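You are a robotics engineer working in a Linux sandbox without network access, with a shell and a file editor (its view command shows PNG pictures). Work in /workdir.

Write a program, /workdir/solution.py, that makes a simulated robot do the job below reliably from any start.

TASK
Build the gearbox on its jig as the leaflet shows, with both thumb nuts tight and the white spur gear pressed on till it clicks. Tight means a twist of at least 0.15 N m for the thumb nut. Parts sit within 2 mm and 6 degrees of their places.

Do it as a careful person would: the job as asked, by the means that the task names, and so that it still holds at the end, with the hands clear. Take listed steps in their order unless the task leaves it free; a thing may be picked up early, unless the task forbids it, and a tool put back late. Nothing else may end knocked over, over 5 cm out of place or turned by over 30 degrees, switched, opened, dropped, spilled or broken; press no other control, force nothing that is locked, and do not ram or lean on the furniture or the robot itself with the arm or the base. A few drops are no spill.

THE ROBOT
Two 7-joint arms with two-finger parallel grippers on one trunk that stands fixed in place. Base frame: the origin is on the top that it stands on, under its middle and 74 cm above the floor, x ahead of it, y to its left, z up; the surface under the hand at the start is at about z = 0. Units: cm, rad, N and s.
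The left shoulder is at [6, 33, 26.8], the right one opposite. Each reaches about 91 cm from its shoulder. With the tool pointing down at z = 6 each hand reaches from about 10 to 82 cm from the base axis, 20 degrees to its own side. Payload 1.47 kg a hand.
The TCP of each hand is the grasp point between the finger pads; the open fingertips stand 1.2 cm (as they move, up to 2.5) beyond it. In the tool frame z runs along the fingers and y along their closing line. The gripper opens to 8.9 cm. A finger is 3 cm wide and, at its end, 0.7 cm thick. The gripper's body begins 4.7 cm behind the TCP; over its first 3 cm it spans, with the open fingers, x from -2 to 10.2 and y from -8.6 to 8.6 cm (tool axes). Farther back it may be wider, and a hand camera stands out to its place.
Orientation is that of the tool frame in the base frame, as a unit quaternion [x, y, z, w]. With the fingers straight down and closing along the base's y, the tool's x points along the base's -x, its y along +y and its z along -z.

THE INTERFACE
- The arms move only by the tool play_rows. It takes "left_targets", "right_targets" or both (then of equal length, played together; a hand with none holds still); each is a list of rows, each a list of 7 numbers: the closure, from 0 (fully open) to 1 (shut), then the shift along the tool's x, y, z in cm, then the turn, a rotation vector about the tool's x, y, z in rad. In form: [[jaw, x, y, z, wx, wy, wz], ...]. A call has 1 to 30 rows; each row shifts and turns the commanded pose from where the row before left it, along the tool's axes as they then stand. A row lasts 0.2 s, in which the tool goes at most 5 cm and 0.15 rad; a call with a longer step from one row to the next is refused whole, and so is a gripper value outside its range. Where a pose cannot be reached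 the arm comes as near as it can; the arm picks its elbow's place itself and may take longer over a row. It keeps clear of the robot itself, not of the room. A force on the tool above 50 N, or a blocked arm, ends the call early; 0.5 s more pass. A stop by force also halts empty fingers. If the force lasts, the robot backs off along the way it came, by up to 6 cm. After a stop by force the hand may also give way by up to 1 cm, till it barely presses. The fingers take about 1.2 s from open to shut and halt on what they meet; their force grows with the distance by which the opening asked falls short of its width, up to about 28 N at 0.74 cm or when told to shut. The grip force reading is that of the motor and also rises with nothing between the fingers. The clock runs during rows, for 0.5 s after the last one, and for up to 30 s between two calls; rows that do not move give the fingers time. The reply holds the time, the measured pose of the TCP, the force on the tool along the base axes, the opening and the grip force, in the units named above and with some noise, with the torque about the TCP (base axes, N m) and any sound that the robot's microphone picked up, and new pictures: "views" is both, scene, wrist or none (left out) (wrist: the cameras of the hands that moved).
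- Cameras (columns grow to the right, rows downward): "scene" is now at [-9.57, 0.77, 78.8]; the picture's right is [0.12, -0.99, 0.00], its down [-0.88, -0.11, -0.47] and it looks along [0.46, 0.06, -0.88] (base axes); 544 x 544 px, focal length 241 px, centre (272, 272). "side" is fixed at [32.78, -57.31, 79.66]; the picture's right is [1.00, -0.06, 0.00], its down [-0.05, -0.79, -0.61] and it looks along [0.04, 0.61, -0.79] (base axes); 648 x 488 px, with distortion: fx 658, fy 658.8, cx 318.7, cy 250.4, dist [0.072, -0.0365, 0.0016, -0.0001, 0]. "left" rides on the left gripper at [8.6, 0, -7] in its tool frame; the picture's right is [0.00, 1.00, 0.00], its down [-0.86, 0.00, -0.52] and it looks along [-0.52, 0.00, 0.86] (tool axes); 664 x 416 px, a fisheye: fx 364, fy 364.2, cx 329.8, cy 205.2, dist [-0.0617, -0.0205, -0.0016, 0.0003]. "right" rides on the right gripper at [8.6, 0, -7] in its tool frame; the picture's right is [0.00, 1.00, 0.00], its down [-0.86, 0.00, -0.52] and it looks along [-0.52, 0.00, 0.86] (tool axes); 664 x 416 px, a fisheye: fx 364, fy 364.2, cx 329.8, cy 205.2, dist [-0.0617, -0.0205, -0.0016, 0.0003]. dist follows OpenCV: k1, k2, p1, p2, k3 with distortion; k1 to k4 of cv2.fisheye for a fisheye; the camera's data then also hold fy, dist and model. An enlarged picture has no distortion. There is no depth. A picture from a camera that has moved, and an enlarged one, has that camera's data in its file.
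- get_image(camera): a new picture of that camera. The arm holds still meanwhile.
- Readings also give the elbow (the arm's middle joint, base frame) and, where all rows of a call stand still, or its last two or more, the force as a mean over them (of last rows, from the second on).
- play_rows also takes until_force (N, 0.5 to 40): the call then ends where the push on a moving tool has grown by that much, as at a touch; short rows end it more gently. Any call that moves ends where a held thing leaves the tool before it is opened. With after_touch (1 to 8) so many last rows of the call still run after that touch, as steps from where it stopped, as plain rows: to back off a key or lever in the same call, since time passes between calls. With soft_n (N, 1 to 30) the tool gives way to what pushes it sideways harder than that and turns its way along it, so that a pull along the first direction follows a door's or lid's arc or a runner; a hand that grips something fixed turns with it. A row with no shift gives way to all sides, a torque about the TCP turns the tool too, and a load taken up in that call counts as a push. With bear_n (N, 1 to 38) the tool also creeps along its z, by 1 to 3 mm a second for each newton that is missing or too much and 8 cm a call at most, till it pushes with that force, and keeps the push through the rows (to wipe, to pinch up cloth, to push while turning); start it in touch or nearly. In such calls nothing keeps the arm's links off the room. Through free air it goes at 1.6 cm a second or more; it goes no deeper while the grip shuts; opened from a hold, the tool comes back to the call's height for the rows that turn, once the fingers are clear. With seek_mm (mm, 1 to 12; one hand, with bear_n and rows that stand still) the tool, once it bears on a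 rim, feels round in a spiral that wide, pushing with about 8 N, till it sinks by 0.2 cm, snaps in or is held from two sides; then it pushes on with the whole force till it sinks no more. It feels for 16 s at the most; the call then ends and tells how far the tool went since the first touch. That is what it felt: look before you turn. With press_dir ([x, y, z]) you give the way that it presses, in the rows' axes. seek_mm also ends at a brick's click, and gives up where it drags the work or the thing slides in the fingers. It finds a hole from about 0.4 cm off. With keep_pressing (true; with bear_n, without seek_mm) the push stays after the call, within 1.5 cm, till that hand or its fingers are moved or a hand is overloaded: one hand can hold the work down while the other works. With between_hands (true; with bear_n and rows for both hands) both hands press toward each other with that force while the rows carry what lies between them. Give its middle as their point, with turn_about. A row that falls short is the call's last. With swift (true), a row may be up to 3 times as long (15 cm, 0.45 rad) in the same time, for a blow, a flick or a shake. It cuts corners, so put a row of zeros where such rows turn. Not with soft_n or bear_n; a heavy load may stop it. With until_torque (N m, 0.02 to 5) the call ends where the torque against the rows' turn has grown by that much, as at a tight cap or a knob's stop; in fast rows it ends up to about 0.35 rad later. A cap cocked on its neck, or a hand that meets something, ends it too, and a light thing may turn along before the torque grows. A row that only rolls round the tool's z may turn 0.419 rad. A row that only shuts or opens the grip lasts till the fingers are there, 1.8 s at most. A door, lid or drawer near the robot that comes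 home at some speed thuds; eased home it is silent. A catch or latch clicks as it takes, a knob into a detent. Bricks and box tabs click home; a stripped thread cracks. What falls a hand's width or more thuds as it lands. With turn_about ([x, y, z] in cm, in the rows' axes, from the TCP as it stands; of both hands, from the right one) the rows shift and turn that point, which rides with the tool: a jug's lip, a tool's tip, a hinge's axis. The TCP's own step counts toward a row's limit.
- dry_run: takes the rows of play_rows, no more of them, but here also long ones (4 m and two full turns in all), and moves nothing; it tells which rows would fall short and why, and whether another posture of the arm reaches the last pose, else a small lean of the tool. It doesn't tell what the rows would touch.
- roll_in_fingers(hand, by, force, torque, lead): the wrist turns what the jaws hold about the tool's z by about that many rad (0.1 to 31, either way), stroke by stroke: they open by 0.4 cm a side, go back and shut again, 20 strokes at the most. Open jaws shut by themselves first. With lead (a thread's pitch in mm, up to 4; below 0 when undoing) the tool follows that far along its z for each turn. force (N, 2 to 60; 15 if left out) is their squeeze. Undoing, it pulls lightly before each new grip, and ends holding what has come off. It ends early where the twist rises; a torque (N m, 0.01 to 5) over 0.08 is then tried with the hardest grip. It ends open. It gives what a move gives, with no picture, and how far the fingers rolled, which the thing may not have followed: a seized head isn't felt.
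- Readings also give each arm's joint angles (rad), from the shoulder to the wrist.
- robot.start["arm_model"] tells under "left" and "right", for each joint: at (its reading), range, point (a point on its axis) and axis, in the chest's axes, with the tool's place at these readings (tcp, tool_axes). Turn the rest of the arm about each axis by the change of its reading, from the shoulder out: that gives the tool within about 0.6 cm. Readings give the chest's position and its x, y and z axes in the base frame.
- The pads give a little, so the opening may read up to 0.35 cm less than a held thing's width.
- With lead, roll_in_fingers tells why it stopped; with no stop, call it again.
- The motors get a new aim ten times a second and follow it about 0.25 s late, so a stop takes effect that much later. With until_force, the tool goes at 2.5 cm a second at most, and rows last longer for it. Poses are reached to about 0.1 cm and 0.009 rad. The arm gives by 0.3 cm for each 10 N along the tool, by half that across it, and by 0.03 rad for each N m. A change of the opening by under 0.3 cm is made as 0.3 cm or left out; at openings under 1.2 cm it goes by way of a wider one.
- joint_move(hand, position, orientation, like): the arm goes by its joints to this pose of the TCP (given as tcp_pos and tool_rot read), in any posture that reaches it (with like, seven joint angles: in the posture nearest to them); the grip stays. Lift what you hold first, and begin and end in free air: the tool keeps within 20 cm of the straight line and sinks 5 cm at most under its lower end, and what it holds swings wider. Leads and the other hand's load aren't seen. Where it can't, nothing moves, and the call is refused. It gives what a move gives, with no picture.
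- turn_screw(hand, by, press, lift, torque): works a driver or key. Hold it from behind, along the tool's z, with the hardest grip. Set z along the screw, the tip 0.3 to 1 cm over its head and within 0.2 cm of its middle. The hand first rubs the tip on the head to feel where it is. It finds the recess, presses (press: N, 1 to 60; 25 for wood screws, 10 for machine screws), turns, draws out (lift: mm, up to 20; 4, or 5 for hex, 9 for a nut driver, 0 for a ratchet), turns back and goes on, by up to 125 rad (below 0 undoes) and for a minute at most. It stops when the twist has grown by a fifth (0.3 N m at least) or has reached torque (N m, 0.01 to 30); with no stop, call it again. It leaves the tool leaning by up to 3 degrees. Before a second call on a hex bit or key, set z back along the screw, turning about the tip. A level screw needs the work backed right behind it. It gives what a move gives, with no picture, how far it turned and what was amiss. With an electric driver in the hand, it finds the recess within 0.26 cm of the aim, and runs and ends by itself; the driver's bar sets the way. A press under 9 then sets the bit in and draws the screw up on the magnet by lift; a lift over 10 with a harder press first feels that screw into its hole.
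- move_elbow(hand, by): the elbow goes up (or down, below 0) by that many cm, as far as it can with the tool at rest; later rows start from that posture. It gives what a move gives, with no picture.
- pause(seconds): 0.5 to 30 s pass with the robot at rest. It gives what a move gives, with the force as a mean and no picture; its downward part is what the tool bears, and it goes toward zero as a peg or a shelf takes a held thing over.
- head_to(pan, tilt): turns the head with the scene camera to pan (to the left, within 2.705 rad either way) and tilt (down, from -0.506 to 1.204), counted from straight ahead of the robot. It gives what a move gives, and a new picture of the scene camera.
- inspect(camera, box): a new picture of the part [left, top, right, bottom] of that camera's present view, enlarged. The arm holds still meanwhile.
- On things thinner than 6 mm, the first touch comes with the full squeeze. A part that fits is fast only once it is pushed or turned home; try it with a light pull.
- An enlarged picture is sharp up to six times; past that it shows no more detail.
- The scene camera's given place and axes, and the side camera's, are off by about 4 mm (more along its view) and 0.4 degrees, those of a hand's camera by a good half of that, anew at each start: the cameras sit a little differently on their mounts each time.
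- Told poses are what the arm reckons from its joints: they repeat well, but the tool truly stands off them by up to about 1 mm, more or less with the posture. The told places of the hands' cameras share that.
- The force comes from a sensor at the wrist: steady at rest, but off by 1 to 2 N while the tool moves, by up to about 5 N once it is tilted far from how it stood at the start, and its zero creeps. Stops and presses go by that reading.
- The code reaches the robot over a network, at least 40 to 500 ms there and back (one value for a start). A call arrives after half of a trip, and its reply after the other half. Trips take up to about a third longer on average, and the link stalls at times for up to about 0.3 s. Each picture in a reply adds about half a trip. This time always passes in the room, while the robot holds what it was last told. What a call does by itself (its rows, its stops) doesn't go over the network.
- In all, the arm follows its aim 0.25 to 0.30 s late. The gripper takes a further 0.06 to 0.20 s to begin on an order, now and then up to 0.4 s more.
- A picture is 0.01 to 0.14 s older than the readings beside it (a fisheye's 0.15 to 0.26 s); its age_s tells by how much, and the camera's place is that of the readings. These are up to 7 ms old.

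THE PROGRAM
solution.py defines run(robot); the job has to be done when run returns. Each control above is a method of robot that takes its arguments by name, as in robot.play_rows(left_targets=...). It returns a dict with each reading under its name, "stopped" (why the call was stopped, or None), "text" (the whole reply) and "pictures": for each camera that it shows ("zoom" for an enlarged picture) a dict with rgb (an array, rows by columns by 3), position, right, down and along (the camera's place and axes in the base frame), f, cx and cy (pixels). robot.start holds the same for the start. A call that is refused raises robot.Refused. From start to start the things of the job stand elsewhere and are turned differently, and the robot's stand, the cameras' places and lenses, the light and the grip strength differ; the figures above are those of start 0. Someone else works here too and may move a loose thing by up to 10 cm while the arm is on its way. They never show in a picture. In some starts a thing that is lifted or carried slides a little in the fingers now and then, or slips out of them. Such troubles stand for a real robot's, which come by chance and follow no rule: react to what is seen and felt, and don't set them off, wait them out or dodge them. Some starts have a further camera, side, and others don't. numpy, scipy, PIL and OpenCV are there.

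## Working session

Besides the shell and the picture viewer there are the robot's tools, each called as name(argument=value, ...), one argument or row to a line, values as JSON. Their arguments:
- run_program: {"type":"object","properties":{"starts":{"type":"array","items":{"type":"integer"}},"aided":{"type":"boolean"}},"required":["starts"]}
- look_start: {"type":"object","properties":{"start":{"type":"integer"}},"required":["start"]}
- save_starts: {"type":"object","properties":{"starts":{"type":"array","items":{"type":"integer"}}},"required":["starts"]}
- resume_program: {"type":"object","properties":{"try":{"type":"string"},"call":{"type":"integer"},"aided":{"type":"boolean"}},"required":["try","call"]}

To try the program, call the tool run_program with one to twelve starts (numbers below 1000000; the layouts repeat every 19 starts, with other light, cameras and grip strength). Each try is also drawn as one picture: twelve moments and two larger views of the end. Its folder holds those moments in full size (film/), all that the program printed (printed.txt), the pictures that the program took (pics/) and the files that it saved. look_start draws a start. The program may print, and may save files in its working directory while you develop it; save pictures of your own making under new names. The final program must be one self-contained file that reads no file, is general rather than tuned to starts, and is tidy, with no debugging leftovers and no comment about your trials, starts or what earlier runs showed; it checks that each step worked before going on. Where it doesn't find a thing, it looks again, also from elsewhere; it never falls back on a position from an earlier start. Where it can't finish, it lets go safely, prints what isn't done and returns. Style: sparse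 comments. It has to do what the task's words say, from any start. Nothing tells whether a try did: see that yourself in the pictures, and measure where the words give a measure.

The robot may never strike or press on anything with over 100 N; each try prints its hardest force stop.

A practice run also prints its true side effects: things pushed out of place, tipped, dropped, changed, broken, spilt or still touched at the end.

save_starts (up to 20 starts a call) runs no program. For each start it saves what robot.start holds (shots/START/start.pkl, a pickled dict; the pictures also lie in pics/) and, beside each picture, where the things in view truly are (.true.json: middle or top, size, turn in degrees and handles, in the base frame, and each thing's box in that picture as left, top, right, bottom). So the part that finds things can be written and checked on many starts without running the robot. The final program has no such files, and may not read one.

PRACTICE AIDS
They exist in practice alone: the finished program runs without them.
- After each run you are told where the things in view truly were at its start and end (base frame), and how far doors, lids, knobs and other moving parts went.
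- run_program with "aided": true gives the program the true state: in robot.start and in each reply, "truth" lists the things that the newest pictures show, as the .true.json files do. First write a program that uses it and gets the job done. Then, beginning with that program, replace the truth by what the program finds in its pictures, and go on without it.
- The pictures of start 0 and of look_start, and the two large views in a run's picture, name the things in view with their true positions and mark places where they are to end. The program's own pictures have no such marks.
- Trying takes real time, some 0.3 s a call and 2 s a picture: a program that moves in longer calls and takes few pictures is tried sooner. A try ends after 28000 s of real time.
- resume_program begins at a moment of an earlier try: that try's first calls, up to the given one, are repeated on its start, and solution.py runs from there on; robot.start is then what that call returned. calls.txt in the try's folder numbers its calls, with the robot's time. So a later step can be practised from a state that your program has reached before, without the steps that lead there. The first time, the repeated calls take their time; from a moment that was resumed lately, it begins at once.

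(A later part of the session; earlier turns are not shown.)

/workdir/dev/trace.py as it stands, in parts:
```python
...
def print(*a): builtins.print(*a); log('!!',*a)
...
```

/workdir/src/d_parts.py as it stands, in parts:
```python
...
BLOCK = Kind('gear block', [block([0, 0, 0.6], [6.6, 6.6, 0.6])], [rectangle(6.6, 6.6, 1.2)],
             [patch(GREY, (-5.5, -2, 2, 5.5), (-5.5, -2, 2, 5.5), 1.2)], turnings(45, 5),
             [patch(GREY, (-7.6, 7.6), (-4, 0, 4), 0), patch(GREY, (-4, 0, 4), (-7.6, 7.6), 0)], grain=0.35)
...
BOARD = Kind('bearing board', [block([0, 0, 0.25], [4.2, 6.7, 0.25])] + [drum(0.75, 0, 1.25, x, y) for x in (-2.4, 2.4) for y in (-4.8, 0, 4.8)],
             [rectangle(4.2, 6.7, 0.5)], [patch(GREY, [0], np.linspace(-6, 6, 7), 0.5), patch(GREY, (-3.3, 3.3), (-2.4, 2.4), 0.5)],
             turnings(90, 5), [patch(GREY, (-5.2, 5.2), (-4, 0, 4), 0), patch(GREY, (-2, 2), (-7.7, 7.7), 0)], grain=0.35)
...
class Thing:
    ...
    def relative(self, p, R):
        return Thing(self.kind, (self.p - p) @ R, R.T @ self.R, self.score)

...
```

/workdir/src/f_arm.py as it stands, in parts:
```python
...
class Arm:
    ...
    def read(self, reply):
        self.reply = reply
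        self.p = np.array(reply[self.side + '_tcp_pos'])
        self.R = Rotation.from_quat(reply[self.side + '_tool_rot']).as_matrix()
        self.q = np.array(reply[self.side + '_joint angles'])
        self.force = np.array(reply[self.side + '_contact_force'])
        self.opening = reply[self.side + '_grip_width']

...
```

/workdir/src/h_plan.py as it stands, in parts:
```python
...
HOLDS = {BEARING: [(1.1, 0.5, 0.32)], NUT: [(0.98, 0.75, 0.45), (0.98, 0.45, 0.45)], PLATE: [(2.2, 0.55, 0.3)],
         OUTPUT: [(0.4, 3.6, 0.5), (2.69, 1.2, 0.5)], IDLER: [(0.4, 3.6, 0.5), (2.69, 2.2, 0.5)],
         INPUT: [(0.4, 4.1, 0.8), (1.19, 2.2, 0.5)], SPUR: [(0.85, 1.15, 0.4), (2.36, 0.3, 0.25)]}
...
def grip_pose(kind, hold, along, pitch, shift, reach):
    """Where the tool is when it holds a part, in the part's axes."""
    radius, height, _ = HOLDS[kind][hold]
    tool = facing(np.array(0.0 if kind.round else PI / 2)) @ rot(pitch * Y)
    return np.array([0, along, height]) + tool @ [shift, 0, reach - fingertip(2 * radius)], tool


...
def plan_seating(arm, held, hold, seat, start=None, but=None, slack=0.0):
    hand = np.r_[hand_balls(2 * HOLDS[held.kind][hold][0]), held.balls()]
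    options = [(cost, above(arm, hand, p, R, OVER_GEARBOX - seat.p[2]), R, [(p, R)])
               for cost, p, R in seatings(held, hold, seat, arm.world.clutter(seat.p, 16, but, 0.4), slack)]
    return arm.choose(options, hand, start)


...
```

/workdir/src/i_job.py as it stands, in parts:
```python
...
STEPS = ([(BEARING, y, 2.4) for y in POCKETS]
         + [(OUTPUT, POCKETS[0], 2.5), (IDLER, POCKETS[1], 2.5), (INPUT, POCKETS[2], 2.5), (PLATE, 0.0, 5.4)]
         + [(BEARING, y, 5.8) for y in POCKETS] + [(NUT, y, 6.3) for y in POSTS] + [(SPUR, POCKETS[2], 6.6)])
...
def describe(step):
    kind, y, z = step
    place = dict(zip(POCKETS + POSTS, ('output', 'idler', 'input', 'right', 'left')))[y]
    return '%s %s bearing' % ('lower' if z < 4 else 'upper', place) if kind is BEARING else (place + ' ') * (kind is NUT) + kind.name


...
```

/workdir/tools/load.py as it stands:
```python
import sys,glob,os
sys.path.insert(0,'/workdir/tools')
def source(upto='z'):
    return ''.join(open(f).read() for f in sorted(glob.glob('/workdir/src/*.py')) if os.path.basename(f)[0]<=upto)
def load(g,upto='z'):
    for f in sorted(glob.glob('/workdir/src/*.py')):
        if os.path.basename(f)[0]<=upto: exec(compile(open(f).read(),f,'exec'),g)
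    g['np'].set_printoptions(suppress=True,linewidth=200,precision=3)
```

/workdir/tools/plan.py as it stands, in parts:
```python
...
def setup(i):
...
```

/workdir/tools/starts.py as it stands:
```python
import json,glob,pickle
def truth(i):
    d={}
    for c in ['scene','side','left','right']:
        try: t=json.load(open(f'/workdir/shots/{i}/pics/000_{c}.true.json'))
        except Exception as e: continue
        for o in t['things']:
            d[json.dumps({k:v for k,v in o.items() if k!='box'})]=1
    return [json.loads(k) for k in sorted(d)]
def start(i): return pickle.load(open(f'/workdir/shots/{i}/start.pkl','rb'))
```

View /workdir/view/a.png

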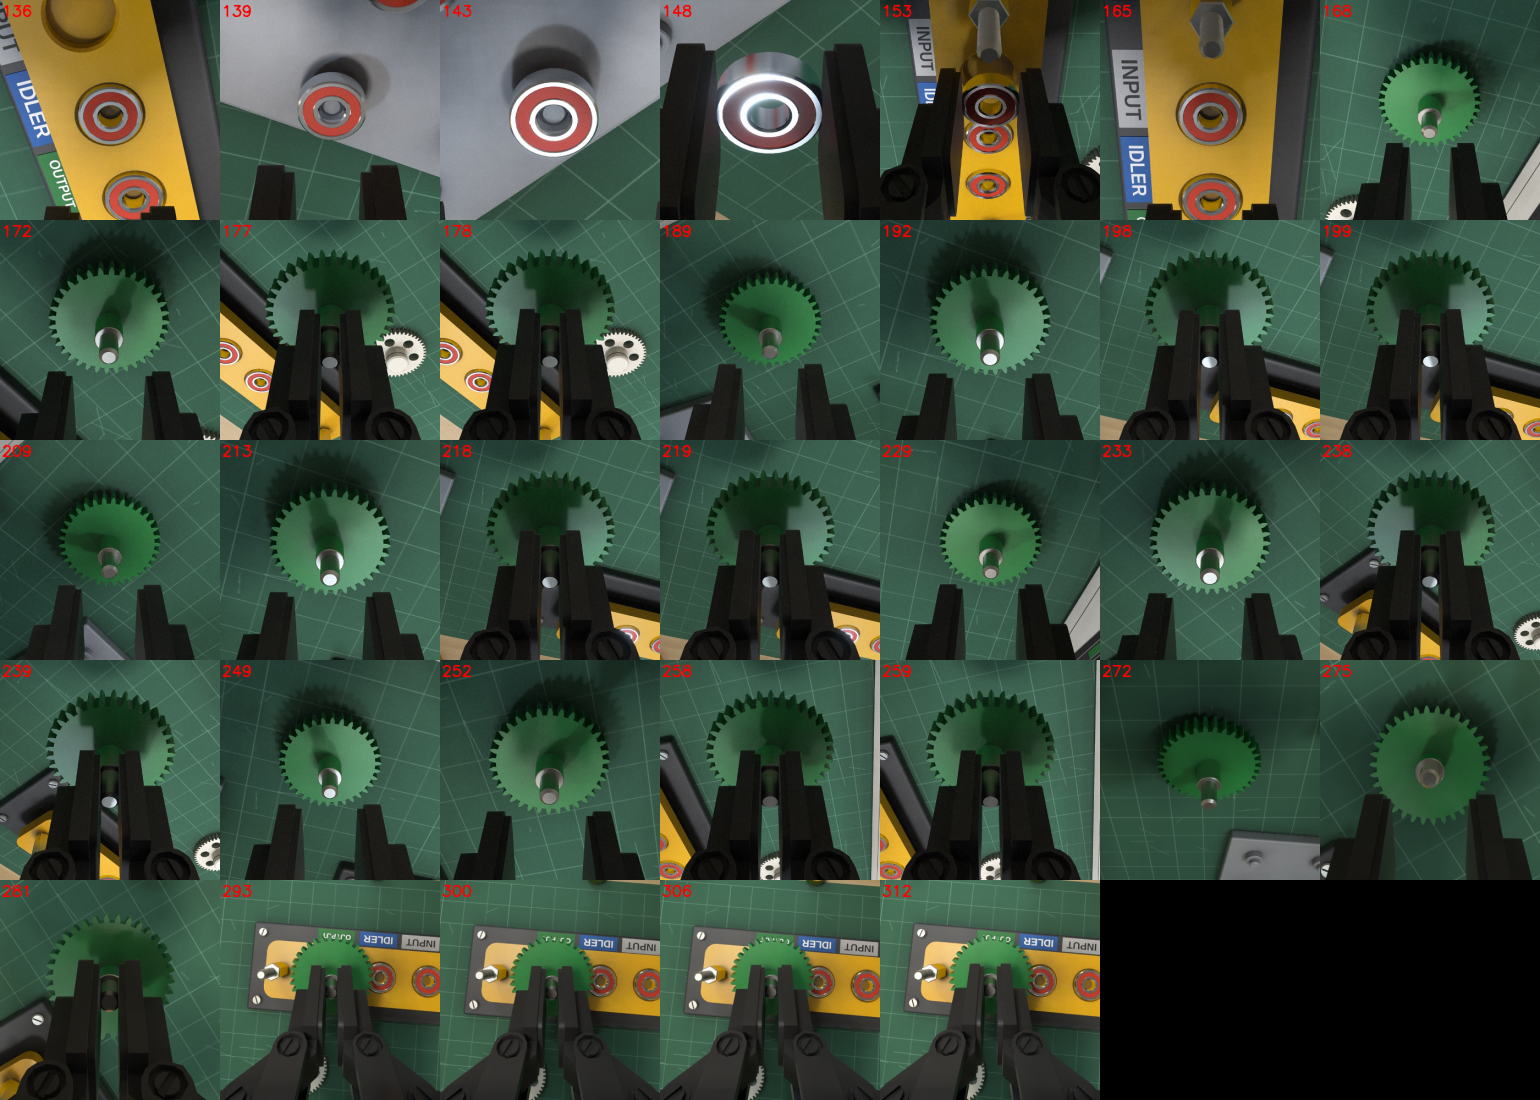

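```bash
cd /workdir; cat tools/plan.py; cat src/f_arm.py; ls shots | tr '\n' ' '
```

```text
import sys,os,time,pickle; sys.path.insert(0,'/workdir/tools')
from load import load; load(globals())
from starts import truth,start
NAMES={'gearbox bearing':BEARING,'output gear':OUTPUT,'idler gear':IDLER,'input gear':INPUT,'top plate':PLATE,'thumb nut':NUT,'spur gear':SPUR,'gear block':BLOCK,'bearing board':BOARD}
class R_:
    Refused=KeyError
def setup(i):
    r=R_(); r.start=start(i); job=Job(r); b=job.bench
    J=pickle.load(open('/workdir/dev/jigs.pkl','rb'))
    b.set_out(Thing(JIG,[*J[i%19],0])); b.unseen[:]=False
    b.leaflets=[Thing(LEAFLET,b.jig.p+[21,y,0]) for y in (0,-64)]
    for a in job.arms:
        a.q=a.parked.copy(); a.p,a.R=a.kin.pose(a.q); a.stowed=True; a.jig=b.jig
    for o in truth(i):
        k=NAMES.get(o['name'])
        if k and norm(np.array(o['centre'])-b.jig.p)<50:
            R=rot((np.radians(o['yaw'])+PI/2)*Z); t=Thing(k,np.array(o['centre'])-R@k.middle,R,2.0); t.tilt=o['tilt']
            if k in (BLOCK,BOARD): t.p[2]=0
            t.p[2]=max(t.p[2],0)
            if all(norm(t.middle-u.middle)>0.5 for u in b.leads[k]): b.leads[k].append(t)
    job.arm=job.arms[0]
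    return job


# ---------------------------------------------------------------- moving an arm

FULL_OPENING = 8.88
CAMERA_PLACE = np.array([8.58, 0, -7.0])
CAMERA_AXES = frame(np.array([-0.517, 0, 0.856]), Y)
TRAVEL_HEIGHT = 6.8
JOINT_WEIGHT = np.array([1, 1.2, 0.7, 0.8, 0.5, 0.5, 0.25])


class NoWay(Trouble):
    """An arm cannot get into a posture."""


class Lost(Trouble):
    """The held part has left the fingers."""

    def __init__(self, thing):
        super().__init__('the %s slipped out' % thing.kind.name)
        self.thing = thing


def centred(held, height):
    """A part in the tool frame, once the fingers have closed on it at some height on its axis."""
    R = frame(held.axis * [1, 0, 1], held.R[:, 0] if held.kind.round else held.R[:, 0] * Y)
    return Thing(held.kind, (held.p + height * held.axis) * [1, 0, 1] - height * R[:, 2], R)


class Arm:
    def __init__(self, robot, side, world):
        self.robot, self.side, self.world = robot, side, world
        self.kin = Kinematics(robot.start['arm_model'][side], np.array(robot.start['chest position']))
        self.lens = robot.start['pictures'][side]
        self.mount = np.zeros(6)
        self.jig = self.held = self.taken = self.hold = None
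        self.stowed = False
        self.refused, self.trail = [], []
        self.random = np.random.default_rng(1)
        self.read(robot.start)
        self.jaw = float(np.clip(1 - self.opening / FULL_OPENING, 0, 1))
        self.resync()
        self.parked = np.array([0, -0.9, 0, 1.45, 0, 2.0, 0])
        owner = np.r_[self.kin.owner, [7] * len(hand_balls(0))]
        self.pairs = np.nonzero((owner[:, None] + 3 <= owner) & (owner > 4))

    def read(self, reply):
        self.reply = reply
        self.p = np.array(reply[self.side + '_tcp_pos'])
        self.R = Rotation.from_quat(reply[self.side + '_tool_rot']).as_matrix()
        self.q = np.array(reply[self.side + '_joint angles'])
        self.force = np.array(reply[self.side + '_contact_force'])
        self.opening = reply[self.side + '_grip_width']

    def resync(self):
        self.aim, self.aim_R = self.p.copy(), self.R.copy()

    def hand(self, opening=None):
        balls = hand_balls(self.opening if opening is None else opening)
        return balls if self.held is None else np.r_[balls, self.held.balls()]

    def balls(self):
        return self.kin.body(self.q, self.hand())

    def kept_clear(self):
        """The balls that the other arm must avoid. Only one arm works at a time; the other one is parked first."""
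        return self.kin.body(self.parked if self.stowed else self.q, hand_balls(FULL_OPENING))

    def clearance(self, Q, hand, solids, hand_too=True):
        """How much room each posture has to spare. In free air the hand needs more than at work."""
        C, r = self.kin.body(Q, hand)
        links, base = len(self.kin.owner), int((self.kin.owner < 2).sum())
        end = len(r) if hand_too else links
        margin = np.where(np.arange(len(r)) < links, 1.3, np.maximum(1.0, 0.3 * r))
        room = (distance(C[:, base:end], solids) - (r + margin)[base:end]).min(1)
        if hand_too:
            room = np.minimum(room, (C[:, links:, 2] - r[links:]).min(1) - TRAVEL_HEIGHT)
        i, j = self.pairs
        room = np.minimum(room, (norm(C[:, i] - C[:, j]) - r[i] - r[j]).min(1) - 1.1)
        other, ro = self.other.kept_clear()
        other, ro = other[ro > 1.4], ro[ro > 1.4]
        apart = np.sqrt(np.maximum(dot(C, C)[:, base:, None] + dot(other, other) - 2 * C[:, base:] @ other.T, 0))
        return np.minimum(room, (apart - ro - r[base:, None]).min((1, 2)) - (1.8 if hand_too else 1.0))

    def posture(self, p, R, hand, solids, then=(), start=None):
        """The cost and the best posture at a pose in free air, from which the poses in `then` can be reached too."""
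        start = self.q if start is None else start
        near, arrives = self.kin.follow(start[None], p, R)
        Q = np.r_[near[arrives & (near[:, 5] > 0.15)], self.kin.postures(p, R)]
        cost = (0.5 * norm((Q - start) * JOINT_WEIGHT) + 0.2 * Q[:, 2] ** 2 + 0.12 * Q[:, 4] ** 2
                + 3 * np.maximum(0.35 - self.kin.room(Q), 0) + 3 * np.maximum(0.35 - Q[:, 5], 0))
        for q in self.refused:
            cost += 6 * np.exp(-norm(Q - q) ** 2 / 0.3)
        order = np.argsort(cost)
        for some in (order[:12:2], order[12::3]):
            if not len(some):
                continue
            room, low = self.clearance(Q[some], hand, solids), Q[some]
            for pose in then:
                low, arrives = self.kin.follow(low, *pose)
                room = np.minimum(room, np.where(arrives, self.clearance(low, hand, solids, False), -9))
            total = np.where(room > 0, cost[some] + 0.25 * np.maximum(2 - room, 0), np.inf)
            if np.isfinite(total.min()):
                return total.min(), Q[some][total.argmin()]
        return np.inf, None

    def route(self, goal, direct=True):
        """Postures between which the joints can go straight, ending at the goal; none if no way is found."""
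        hand, solids = self.hand(), self.world.solids()
        least = min(0, *self.clearance(np.array([self.q, goal]), hand, solids)) - 0.1

        def free(a, b):
            n = int(norm((a - b) * JOINT_WEIGHT) / 0.035) + 3
            return all(self.clearance(Q, hand, solids).min() >= least for Q in (np.linspace(a, b, 6), np.linspace(a, b, n)))

        if direct and free(self.q, goal):
            return [goal]
        ends = []
        for q in (self.q, goal):
            p, R = self.kin.pose(q)
            raised = [self.kin.follow(q[None], p + up * Z, R) for up in (3, 8, 16, 26)]
            ends.append([[q]] + [[q, r[0]] for r, arrives in raised if arrives[0] and free(q, r[0])])
        ends[0] += [[self.q] + self.trail[:k] for k in range(1, len(self.trail) + 1)]
        for n in range(400):
            for tree in ends:
                branch = tree[self.random.integers(len(tree))]
                toward = self.parked if n % 3 == 0 else (self.q + goal) / 2
                q = branch[-1] + self.random.random() * (toward - branch[-1]) + self.random.normal(0, 0.1 + n / 500, 7)
                if n and self.kin.room(q) > 0.1 and free(branch[-1], q):
                    tree.append(branch + [q])
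            pairs = [(a, b) for a in ends[0] for b in ends[1] if n == 0 or a is ends[0][-1] or b is ends[1][-1]]
            paths = [a + b[::-1] for a, b in pairs if len(a + b) > 2]
            paths.sort(key=lambda path: norm(np.diff(path, axis=0) * JOINT_WEIGHT).sum())
            for path in paths[:25 if n == 0 else 2]:
                if all(free(a, b) for a, b in zip(path, path[1:])):
                    return path[1:]
        return []

    def hop(self, goal, splits=4):
        """Goes straight by the joints, in shorter moves where a long one won't do. False if the arm does not get there."""
        p, R = self.kin.pose(goal)
        way = self.kin.pose(np.linspace(self.q, goal, 9))[0]
        if (norm(way - np.linspace(way[0], way[-1], 9)).max() < 10 and way[:, 2].min() > min(way[0, 2], p[2]) - 3
                and self.q[1] - goal[1] < 0.35):
            with suppress(self.robot.Refused):
                reply = self.robot.joint_move(hand=self.side, position=p.tolist(), like=goal.tolist(),
                                              orientation=Rotation.from_matrix(R).as_quat().tolist())
                self.aim, self.aim_R, self.trail = p, R, [self.q] + self.trail[:4]
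                self.after(reply)
                if reply['stopped']:
                    raise Trouble('the %s arm was stopped: %s' % (self.side, reply['stopped']))
                return np.abs(self.q - goal).max() < 0.5
        return splits > 0 and self.hop((self.q + goal) / 2, splits - 1) and self.hop(goal, splits - 1)

    def travel(self, goal):
        for direct in (True, False, False):
            path = self.route(goal, direct)
            if not path:
                break
            if all(self.hop(q) for q in path):
                return
        self.refused.append(goal)
        raise NoWay('no free way for the %s arm' % self.side)

    def park(self):
        if norm(self.q - self.parked) > 0.2:
            self.travel(self.parked)

    def after(self, reply):
        self.read(reply)
        if reply['stopped'] or 'out of reach' in reply['text']:
            self.aim = self.p.copy()
            if 'lies on the row' not in reply['text']:
                self.resync()
        if self.held is not None and self.jaw == 1:
            if reply['stopped']:
                self.read(self.robot.pause(seconds=0.6))
            if self.opening < 2 * HOLDS[self.held.kind][self.hold][0] - 0.55:
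                raise Lost(self.held.carried(self.p, self.R))

    def rows_to(self, stages, R):
        """Rows that go straight from place to place, each stage at its own pace, and turn to R in the first."""
        rows, at, axes = [], self.aim, self.aim_R
        for p, step in stages:
            turn = rotvec(axes.T @ R)
            n = int(max(norm(p - at) / step, norm(turn) / 0.1)) + 1
            rows += [[self.jaw, *((p - at) @ axes @ rot(turn * k / n) / n).tolist(), *(turn / n).tolist()] for k in range(n)]
            at, axes = p, R
        return rows

    def play(self, rows, **options):
        for first in range(0, len(rows), 30):
            reply = self.robot.play_rows(**{self.side + '_targets': rows[first:first + 30]}, **options)
            for row in rows[first:first + 30]:
                self.aim, self.aim_R = self.aim + self.aim_R @ row[1:4], self.aim_R @ rot(row[4:])
            self.after(reply)
            if reply['stopped']:
                break
        return reply

    def line(self, p, R=None, step=3.0, **options):
        return self.play(self.rows_to([(p, step)], self.aim_R if R is None else R), **options)

    def rise(self, least=0.0):
        self.line(above(self, self.hand(), self.aim, self.aim_R, least), step=1.5)

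    def grip(self, opening):
        jaw = float(np.clip(1 - opening / FULL_OPENING, 0, 1))
        if jaw != self.jaw:
            self.jaw = jaw
            self.play(self.still(1))

    def release(self):
        self.held = None
        self.grip(self.opening + 1.0)

    def bear(self, force):
        """Pushes down for a while, giving way sideways, and eases off again."""
        reply = self.push(force, self.still(12), soft_n=2)
        self.push(1.5, self.still(6), soft_n=2)
        return reply

    def still(self, n):
        return [[self.jaw, 0, 0, 0, 0, 0, 0]] * n

    def push(self, force, rows, **options):
        reply = self.play(rows, bear_n=force, press_dir=(-Z @ self.aim_R).tolist(), **options)
        self.resync()
        return reply

    def jiggle(self, held, angle):
        """Twists a held part to and fro about its axis under a light push."""
        rows = [[self.jaw, 0, 0, 0, *(s * angle / 3 * held.axis).tolist()] for s in [0] * 3 + [1] * 3 + [-1] * 6 + [1] * 3 + [0] * 3]
        self.push(4, rows, soft_n=2, turn_about=held.middle.tolist())

    def roll(self, angle, torque, lead):
        reply = self.robot.roll_in_fingers(hand=self.side, by=angle, force=15, torque=torque, lead=lead)
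        self.read(reply)
        self.resync()
        self.jaw = 1 - self.opening / FULL_OPENING
        return reply

    def camera(self, p, R):
        return p + R @ (CAMERA_PLACE + self.mount[:3]), R @ rot(self.mount[3:]) @ CAMERA_AXES

    def look(self, point, half):
        """An enlarged picture round a point, from where the hand is."""
        eye, axes = self.camera(self.p, self.R)
        v = (point - eye) @ axes + 1e-6
        ring = unit(v) + np.tan(np.arcsin(min(half / norm(v), 0.8))) * heading(np.arange(8) * PI / 4) @ frame(v, X).T
        angle = np.arctan2(norm(ring[:, :2]), ring[:, 2])
        angle *= 1 + sum(k * angle ** (2 * i + 2) for i, k in enumerate(self.lens['dist']))
        uv = self.lens['f'] * angle[:, None] * unit(ring[:, :2]) + [self.lens['cx'], self.lens['cy']]
        size = np.array(self.lens['rgb'].shape[1::-1])
        box = np.r_[np.clip(uv.min(0), 0, size - 60), np.clip(uv.max(0), 60, size)]
        picture = self.robot.inspect(camera=self.side, box=[int(b) for b in box])['pictures']['zoom']
        view = View(picture, self)
        (own, radii), (other, other_radii) = self.balls(), self.other.balls()
        keep = (norm(own - view.eye) > 6) & ((radii > 4.5) | (radii < 1.6)) & (np.arange(len(radii)) < len(self.kin.owner) + len(hand_balls(0)))
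        view.blockers = np.r_[own[keep], other], np.r_[radii[keep], other_radii]
        return view

    def choose(self, options, hand, start=None, enough=5):
        """The cheapest of the options (cost, p, R, later poses), as (cost, posture, option)."""
        solids, best = self.world.solids(), (np.inf, None, None)
        now = self.R if start is None else self.kin.pose(start)[1]
        margin = hand[:, 3] + np.maximum(1.0, 0.3 * hand[:, 3])
        for option in sorted(options, key=lambda o: o[0] + 0.1 * norm(o[2][:, 0] - now[:, 0])):
            extra, p, R, then = option[:4]
            if enough <= 0 or extra > best[0]:
                break
            if (distance(hand[:, :3] @ R.T + p, solids) < margin).any():
                continue
            cost, q = self.posture(p, R, hand, solids, then, start)
            enough -= q is not None
            if cost + extra < best[0]:
                best = (cost + extra, q, option)
        return best

    def vantage(self, point, reach=19.0, unlike=()):
        """A posture from which the camera sees a point, from another side than the places in `unlike`."""
        solids, options = self.world.solids(), []
        blockers = [np.concatenate(v) for v in zip(self.other.kept_clear(), (b[:8] for b in self.balls()))]
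        for a in np.arange(24) * PI / 12:
            for lean, slant, far, cost in [(0, 0.55, 1, 0), (0, 0.35, 1.1, 0.15), (0, 0.8, 1.1, 0.3), (0.35, 0.8, 1.15, 0.6),
                                           (-0.4, 0.3, 1.3, 0.6), (0, 0.5, 1.45, 0.7), (0.6, 0.85, 1.5, 1.0), (-0.9, 0.25, 1.6, 1.2)]:
                eye = point + far * reach * (np.cos(slant) * Z + np.sin(slant) * heading(a))
                R = facing(a) @ rot(-lean * Y)
                cost += sum(3 * max(0, 0.55 - norm(unit(eye - point) - unit(e - point))) for e in unlike)
                sight = point + unit(eye - point) * 4 + np.array([[0, 0, 0], [1.5, 0, 0], [-1.5, 0, 0], [0, 1.5, 0], [0, -1.5, 0]])
                cost += 4 * (hidden(sight, eye, solids) | behind_balls(sight, eye, *blockers)).mean()
                options.append((cost, eye - R @ CAMERA_PLACE, R, ()))
        return self.choose(options, self.hand())
0 1 10 11 12 13 14 15 16 17 18 19 2 20 21 22 23 24 25 26 27 28 29 3 30 31 32 33 34 35 36 37 38 39 4 40 41 42 43 44 45 46 47 48 49 5 50 51 52 53 54 55 56 57 58 59 6 60 61 62 63 64 65 66 67 68 69 7 70 71 72 73 74 75 76 77 78 8 9 
```

```bash
cd /workdir; cat > /tmp/seatmap.py <<'E'
exec(open('/workdir/tools/plan.py').read())
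import sys
for i in map(int,sys.argv[1:]):
    job=setup(i); b=job.bench
    for k in list(b.leads):
        if k not in (BLOCK,BOARD): b.leads[k]=[]
    print('start',i,'jig',b.jig.p, 'shoulder', job.arms[0].kin.shoulder.round(1))
    for step in STEPS:
        kind=step[0]; row=[]
        for arm in job.arms:
            seat=job.seat(arm,step); s=''
            for pitch in (0,0.2,-0.2,0.4,-0.4):
                tcp,tool=grip_pose(kind,0,0,pitch,0,HOLDS[kind][0][2])
                held=Thing(kind,np.zeros(3)).relative(tcp,tool)
                c=plan_seating(arm,held,0,seat)[0]
                s+=' %4.1f'%c if np.isfinite(c) else '   --'
            row.append(s)
        print('  %-22s'%describe(step),' |'.join(row),flush=True)
        b.built.append(job.seat(job.arm,step))
E
nproc; (timeout 500 python3 /tmp/seatmap.py 1 > /tmp/s1.txt &  timeout 500 python3 /tmp/seatmap.py 2 > /tmp/s2.txt & timeout 500 python3 /tmp/seatmap.py 20 > /tmp/s20.txt & timeout 500 python3 /tmp/seatmap.py 3 > /tmp/s3.txt; wait); cat /tmp/s1.txt /tmp/s20.txt /tmp/s2.txt /tmp/s3.txt
```

```text
2
start 1 jig [24.5 31.   0. ] shoulder [ 6.  33.  26.8]
  lower output bearing     1.9   --   --   --   -- |  1.1   --   --   --   --
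  lower idler bearing      2.0   --   --   --   -- |  1.2   --   --   --   --
  lower input bearing      2.0   --   --   --   -- |  1.3   --   --   --   --
  output gear              1.5  1.2  0.8  0.8  0.6 |  1.1  1.1  1.1  1.0  1.1
  idler gear               1.6  1.4  0.8  1.0  0.6 |  1.2  1.2  1.2  1.1  1.1
  input gear               1.5  1.3  0.8  1.1  0.6 |  1.3  1.2  1.2  1.1  1.2
  top plate                2.1  1.8  1.8  1.6  1.6 |  1.4  1.3  1.5  1.3  1.4
  upper output bearing     1.8   --   --   --   -- |  1.2   --   --   --   --
  upper idler bearing      1.9   --   --   --   -- |  1.4   --   --   --   --
  upper input bearing      2.1   --   --   --   -- |  1.7   --   --   --   --
  right thumb nut          1.7  1.6  1.1  1.2  0.9 |  1.3  1.3  1.3  1.3  1.3
  left thumb nut           1.8  1.7  1.3  1.4  0.9 |   --  1.6  1.6  1.5  1.5
  spur gear                2.0   --   --   --   -- |  1.7   --   --   --   --
start 20 jig [24.5 31.   0. ] shoulder [ 6.  33.  26.8]
  lower output bearing     1.9   --   --   --   -- |  1.1   --   --   --   --
  lower idler bearing      2.0   --   --   --   -- |  1.2   --   --   --   --
  lower input bearing      2.0   --   --   --   -- |  1.3   --   --   --   --
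  output gear              1.5  1.2  0.8  0.8  0.6 |  1.1  1.1  1.1  1.0  1.1
  idler gear               1.6  1.4  0.8  1.0  0.6 |  1.2  1.2  1.2  1.1  1.1
  input gear               1.6  1.3  0.8  1.1  0.6 |  1.3  1.2  1.2  1.1  1.2
  top plate                2.1  1.8  1.8  1.6  1.6 |  1.4  1.3  1.5  1.3  1.4
  upper output bearing     1.8   --   --   --   -- |  1.2   --   --   --   --
  upper idler bearing      1.9   --   --   --   -- |  1.4   --   --   --   --
  upper input bearing      2.1   --   --   --   -- |  1.7   --   --   --   --
  right thumb nut          1.7  1.6  1.1  1.2  0.9 |  1.3  1.3  1.3  1.3  1.3
  left thumb nut           1.8  1.7  1.3  1.4  0.9 |   --  1.6  1.6  1.5  1.5
  spur gear                2.0   --   --   --   -- |  1.7   --   --   --   --
start 2 jig [29.5 36.   0. ] shoulder [ 6.  33.  26.8]
  lower output bearing     1.2   --   --   --   -- |  1.3   --   --   --   --
  lower idler bearing      1.2   --   --   --   -- |   --   --   --   --   --
  lower input bearing      1.1   --   --   --   -- |   --   --   --   --   --
  output gear              1.0  1.6  0.6  1.1  0.6 |  1.3  1.2  1.2  1.2  1.1
  idler gear               1.0  1.6  0.6  1.0  0.6 |   --  1.2  1.3  1.2  1.2
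  input gear               0.9  1.3  0.6  0.8  0.6 |   --  1.4  1.8  1.2  1.3
  top plate                1.4  1.3  1.3  1.2  1.1 |   --  1.5  1.6  1.4  1.5
  upper output bearing     1.3   --   --   --   -- |  1.4   --   --   --   --
  upper idler bearing      1.3   --   --   --   -- |   --   --   --   --   --
  upper input bearing      1.4   --   --   --   -- |   --   --   --   --   --
  right thumb nut          1.4  1.9  0.9  1.4  0.9 |  1.4  1.4  1.4  1.4  1.4
  left thumb nut           1.3  1.6  0.9  1.3  0.9 |   --   --   --  1.6  1.7
  spur gear                1.4   --   --   --   -- |   --   --   --   --   --
start 3 jig [19.5  1.   0. ] shoulder [ 6.  33.  26.8]
  lower output bearing     0.9   --   --   --   -- |  0.8   --   --   --   --
  lower idler bearing      0.8   --   --   --   -- |  0.8   --   --   --   --
  lower input bearing      0.9   --   --   --   -- |  0.9   --   --   --   --
  output gear              0.8  0.9  0.8  0.9  0.8 |  0.8  0.8  0.8  0.9  0.8
  idler gear               0.8  0.8  0.8  0.9  0.8 |  0.8  0.8  0.8  0.9  0.8
  input gear               0.8  0.8  0.7  0.9  0.7 |  0.8  0.9  0.8  0.9  0.8
  top plate                1.1  1.1  1.1  1.5  1.1 |  1.1  1.1  1.1  1.4  1.1
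  upper output bearing     0.9   --   --   --   -- |  0.9   --   --   --   --
  upper idler bearing      1.0   --   --   --   -- |  1.0   --   --   --   --
  upper input bearing      1.1   --   --   --   -- |  1.2   --   --   --   --
  right thumb nut          1.2  1.2  1.2  1.3  1.2 |  1.1  1.1  1.0  1.2  1.0
  left thumb nut           1.2  1.2  1.0  1.2  1.0 |  1.2  1.2  1.2  1.3  1.2
  spur gear                1.1   --   --   --   -- |  1.2   --   --   --   --
```

save_starts(
  starts=[1027],
)

```text
shots/1027: start.pkl, pics/000_scene.true.json, pics/000_right.true.json, pics/000_left.true.json, pics/000_side.true.json
```

```bash
cd /workdir; cat tools/starts.py; cat src/g_bench.py
```

```text
import json,glob,pickle
def truth(i):
    d={}
    for c in ['scene','side','left','right']:
        try: t=json.load(open(f'/workdir/shots/{i}/pics/000_{c}.true.json'))
        except Exception as e: continue
        for o in t['things']:
            d[json.dumps({k:v for k,v in o.items() if k!='box'})]=1
    return [json.loads(k) for k in sorted(d)]
def start(i): return pickle.load(open(f'/workdir/shots/{i}/start.pkl','rb'))


# ---------------------------------------------------------------- what is on the bench

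KIT = {BLOCK: 1, BOARD: 1, PLATE: 1, IDLER: 1, OUTPUT: 1, SPUR: 1, BEARING: 6, NUT: 2, INPUT: 1}
# Scores from which a thing counts as possibly and as surely seen from afar, and as seen from close by.
MAYBE = {BLOCK: 1.0, BOARD: 1.0, PLATE: 0.7, IDLER: 0.3, OUTPUT: 0.25, SPUR: 0.6, BEARING: 0.6, NUT: 0.8, INPUT: 0.5}
SURELY = {BLOCK: 0, BOARD: 0, PLATE: 1.0, IDLER: 0.55, OUTPUT: 0.5, SPUR: 0.78, BEARING: 0.95, NUT: 1.05, INPUT: 0.66}
CLOSE = {PLATE: 0.6, IDLER: 0.5, OUTPUT: 0.5, SPUR: 0.53, BEARING: 0.58, NUT: 0.66, INPUT: 0.47}
EXAMINED = 2.0
# Places on the jig that look like a loose part: its yellow block, and the grey label.
LOOKALIKES = {PLATE: [[0, y, 2.45] for y in (-2, 0, 2)], INPUT: [[-3.2, 3.6, 0.8]]}


def solids_of(things):
    return np.vstack([NOTHING] + [t.solids() for t in things])


class Bench:
    def __init__(self):
        self.room, self.leaflets, self.jig, self.built = [], [], None, []
        self.leads = {kind: [] for kind in KIT}
        self.mistaken = []
        self.spots = self.unseen = None

    def fixed(self):
        return np.vstack([MAST, KEEP_OUT, BENCH, *self.room, solids_of(self.leaflets), solids_of([self.jig] if self.jig else [])])

    def solids(self):
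        return np.r_[HEAD, self.fixed(), solids_of(self.built)]

    def cover(self):
        return np.r_[MAST, solids_of([self.jig] + self.built)]

    def plausible(self, thing):
        """Whether a loose part can be where it seems to be."""
        return (thing.sunk(np.r_[BENCH, self.cover()]) < 0.35
                and all(t.kind is not thing.kind or norm(t.middle - thing.middle) > 1 for t in self.built))

    def wanted(self, kind):
        return KIT[kind] - sum(t.kind is kind for t in self.built)

    def loose(self):
        return [t for kind, leads in self.leads.items() for t in leads[:self.wanted(kind)]]

    def parts(self, but=None):
        """The loose parts of the gearbox that were surely seen."""
        return [t for t in self.loose() if t is not but and t.kind in CLOSE and t.score > SURELY[t.kind]]

    def missing(self):
        return [kind for kind, leads in self.leads.items()
                if SURELY[kind] and sum(t.score > SURELY[kind] for t in leads) < self.wanted(kind)]

    def clutter(self, near, reach, but=None, margin=0.0):
        """The solids within reach of a point."""
        solids = np.r_[self.solids(), grown(solids_of(t for t in self.loose() if t is not but), margin)]
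        return solids[[distance(near, s[None]) < reach for s in solids]]

    def support(self, near, reach):
        """The highest place at which a thing may lie near a point."""
        tops = [t.solids()[:2, [2, 5]].sum(1).max() for t in [self.jig] + self.built
                if distance(near * [1, 1, 0] + Z, t.solids()) < reach + 5 * (t is not self.jig)]
        return max(tops + [1.5])

    def forget(self, lead):
        self.leads[lead.kind] = [t for t in self.leads[lead.kind] if t is not lead]

    def remember(self, thing):
        """Notes a thing seen from close by, in place of what was guessed of it."""
        known = thing.levelled().shifted(0)
        known.score = EXAMINED
        self.leads[thing.kind] = [known] + [t for t in self.leads[thing.kind] if norm(t.middle - thing.middle) > 1.9]
        return known

    def set_out(self, jig):
        """Marks out the work area: the jig is screwed to the bench, in a corner of the room."""
        self.jig = jig
        self.room = [wall(jig.p + 56.5 * Y, -Y), wall(jig.p + 44 * X, -X)]
        spots = jig.p * [1, 1, 0] + [[x, y, 0.6] for x in np.arange(-32.0, 37, 2) for y in np.arange(-42.0, 43, 2)]
        self.spots = spots[(distance(spots, np.r_[MAST, BASES]) > 0.8) & (spots[:, 0] > -4)]
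        self.unseen = np.ones(len(self.spots), bool)

    def rest(self, thing, eye):
        """Slides a thing along the line of sight to where it lies on what is there."""
        below = [self.jig] + self.built + [t for t in self.loose() if not t.kind.round and t.kind is not thing.kind]
        solids, ray = np.r_[BENCH, solids_of(below)], (eye - thing.middle) / (eye - thing.middle)[2]
        low = thing.shifted((thing.kind.depth(thing.R) - thing.middle[2]) * ray)
        balls = low.balls()
        for up in np.arange(0, 7 if thing.kind.round else 1.5, 0.1) if thing.kind not in (BLOCK, BOARD) else ():
            if (distance(balls[:, :3] + up * ray, solids) - balls[:, 3]).min() > -0.25:
                return low.shifted((up + 0.2 * (up > 0)) * ray)
        return low

    def absorb(self, view, any_way_up):
        """Renews the leads in all that an overhead picture shows."""
        cover = np.r_[MAST, solids_of(self.leaflets)]

        def shown(points):
            u, v = np.clip(view.project(points).astype(int), 0, view.size - 1).T
            return view.sees(points, np.r_[cover, solids_of(self.built)]) & view.covered[v, u]

        for kind, old in self.leads.items():
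            if not self.wanted(kind):
                self.leads[kind] = []
                continue
            known = [t for t in self.built + self.mistaken if t.kind is kind]
            known += [Thing(kind, self.jig.p + self.jig.R @ place - kind.middle) for place in LOOKALIKES.get(kind, ())]
            new = []
            for upset in (False, True):
                new += [self.rest(t.levelled(), view.eye) for t in scout(kind, view, cover, self.loose(), upset)
                        if t.score > MAYBE[kind] and not any(view.lines_up(t, k, 1.3 if kind.round else 2.5) for k in known)]
                kept = [t for t in old if not shown(t.middle + 0.5 * kind.size * heading(np.arange(6.0))).all()
                        or t.score == EXAMINED and any(view.lines_up(t, n, 0.5) for n in new)]
                kept += [Thing(kind, t.p, t.R, SURELY[kind]) for t in old if t.score > SURELY[kind] > 0]
                self.leads[kind] = []
                for thing in sorted(kept + new, key=lambda t: -t.score):
                    if not any(view.lines_up(thing, t, 1.5) for t in self.leads[kind]):
                        self.leads[kind].append(thing)
                if not any_way_up or kind not in self.missing():
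                    break
        self.unseen &= ~shown(self.spots) & ~hidden(self.spots, np.array([0, self.jig.p[1], 80]), solids_of(self.leaflets))

    def over(self, thing, within):
        """Loose parts that the thing would meet if it were lifted."""
        balls = np.vstack([thing.balls() + [0, 0, up, 0] for up in np.arange(0.5, 6, 0.5)])
        return [t for t in self.parts(thing) if (distance(balls[:, :3], t.solids()) - balls[:, 3]).min() < within]

    def free_spots(self, near):
        """Bare places on the bench, the handiest first."""
        spots = self.spots[~self.unseen & (np.abs(self.spots - self.jig.p) < [20, 26, 9]).all(1)]
        room = distance(spots, np.r_[MAST, BASES, solids_of([self.jig] + self.leaflets + self.loose())])
        cost = 0.04 * norm(spots - near) - np.minimum(room, 7) + 0.4 * np.maximum(14 - distance(spots, np.r_[MAST, BASES]), 0)
        return spots[np.argsort(cost)[:12]] * [1, 1, 0]
```

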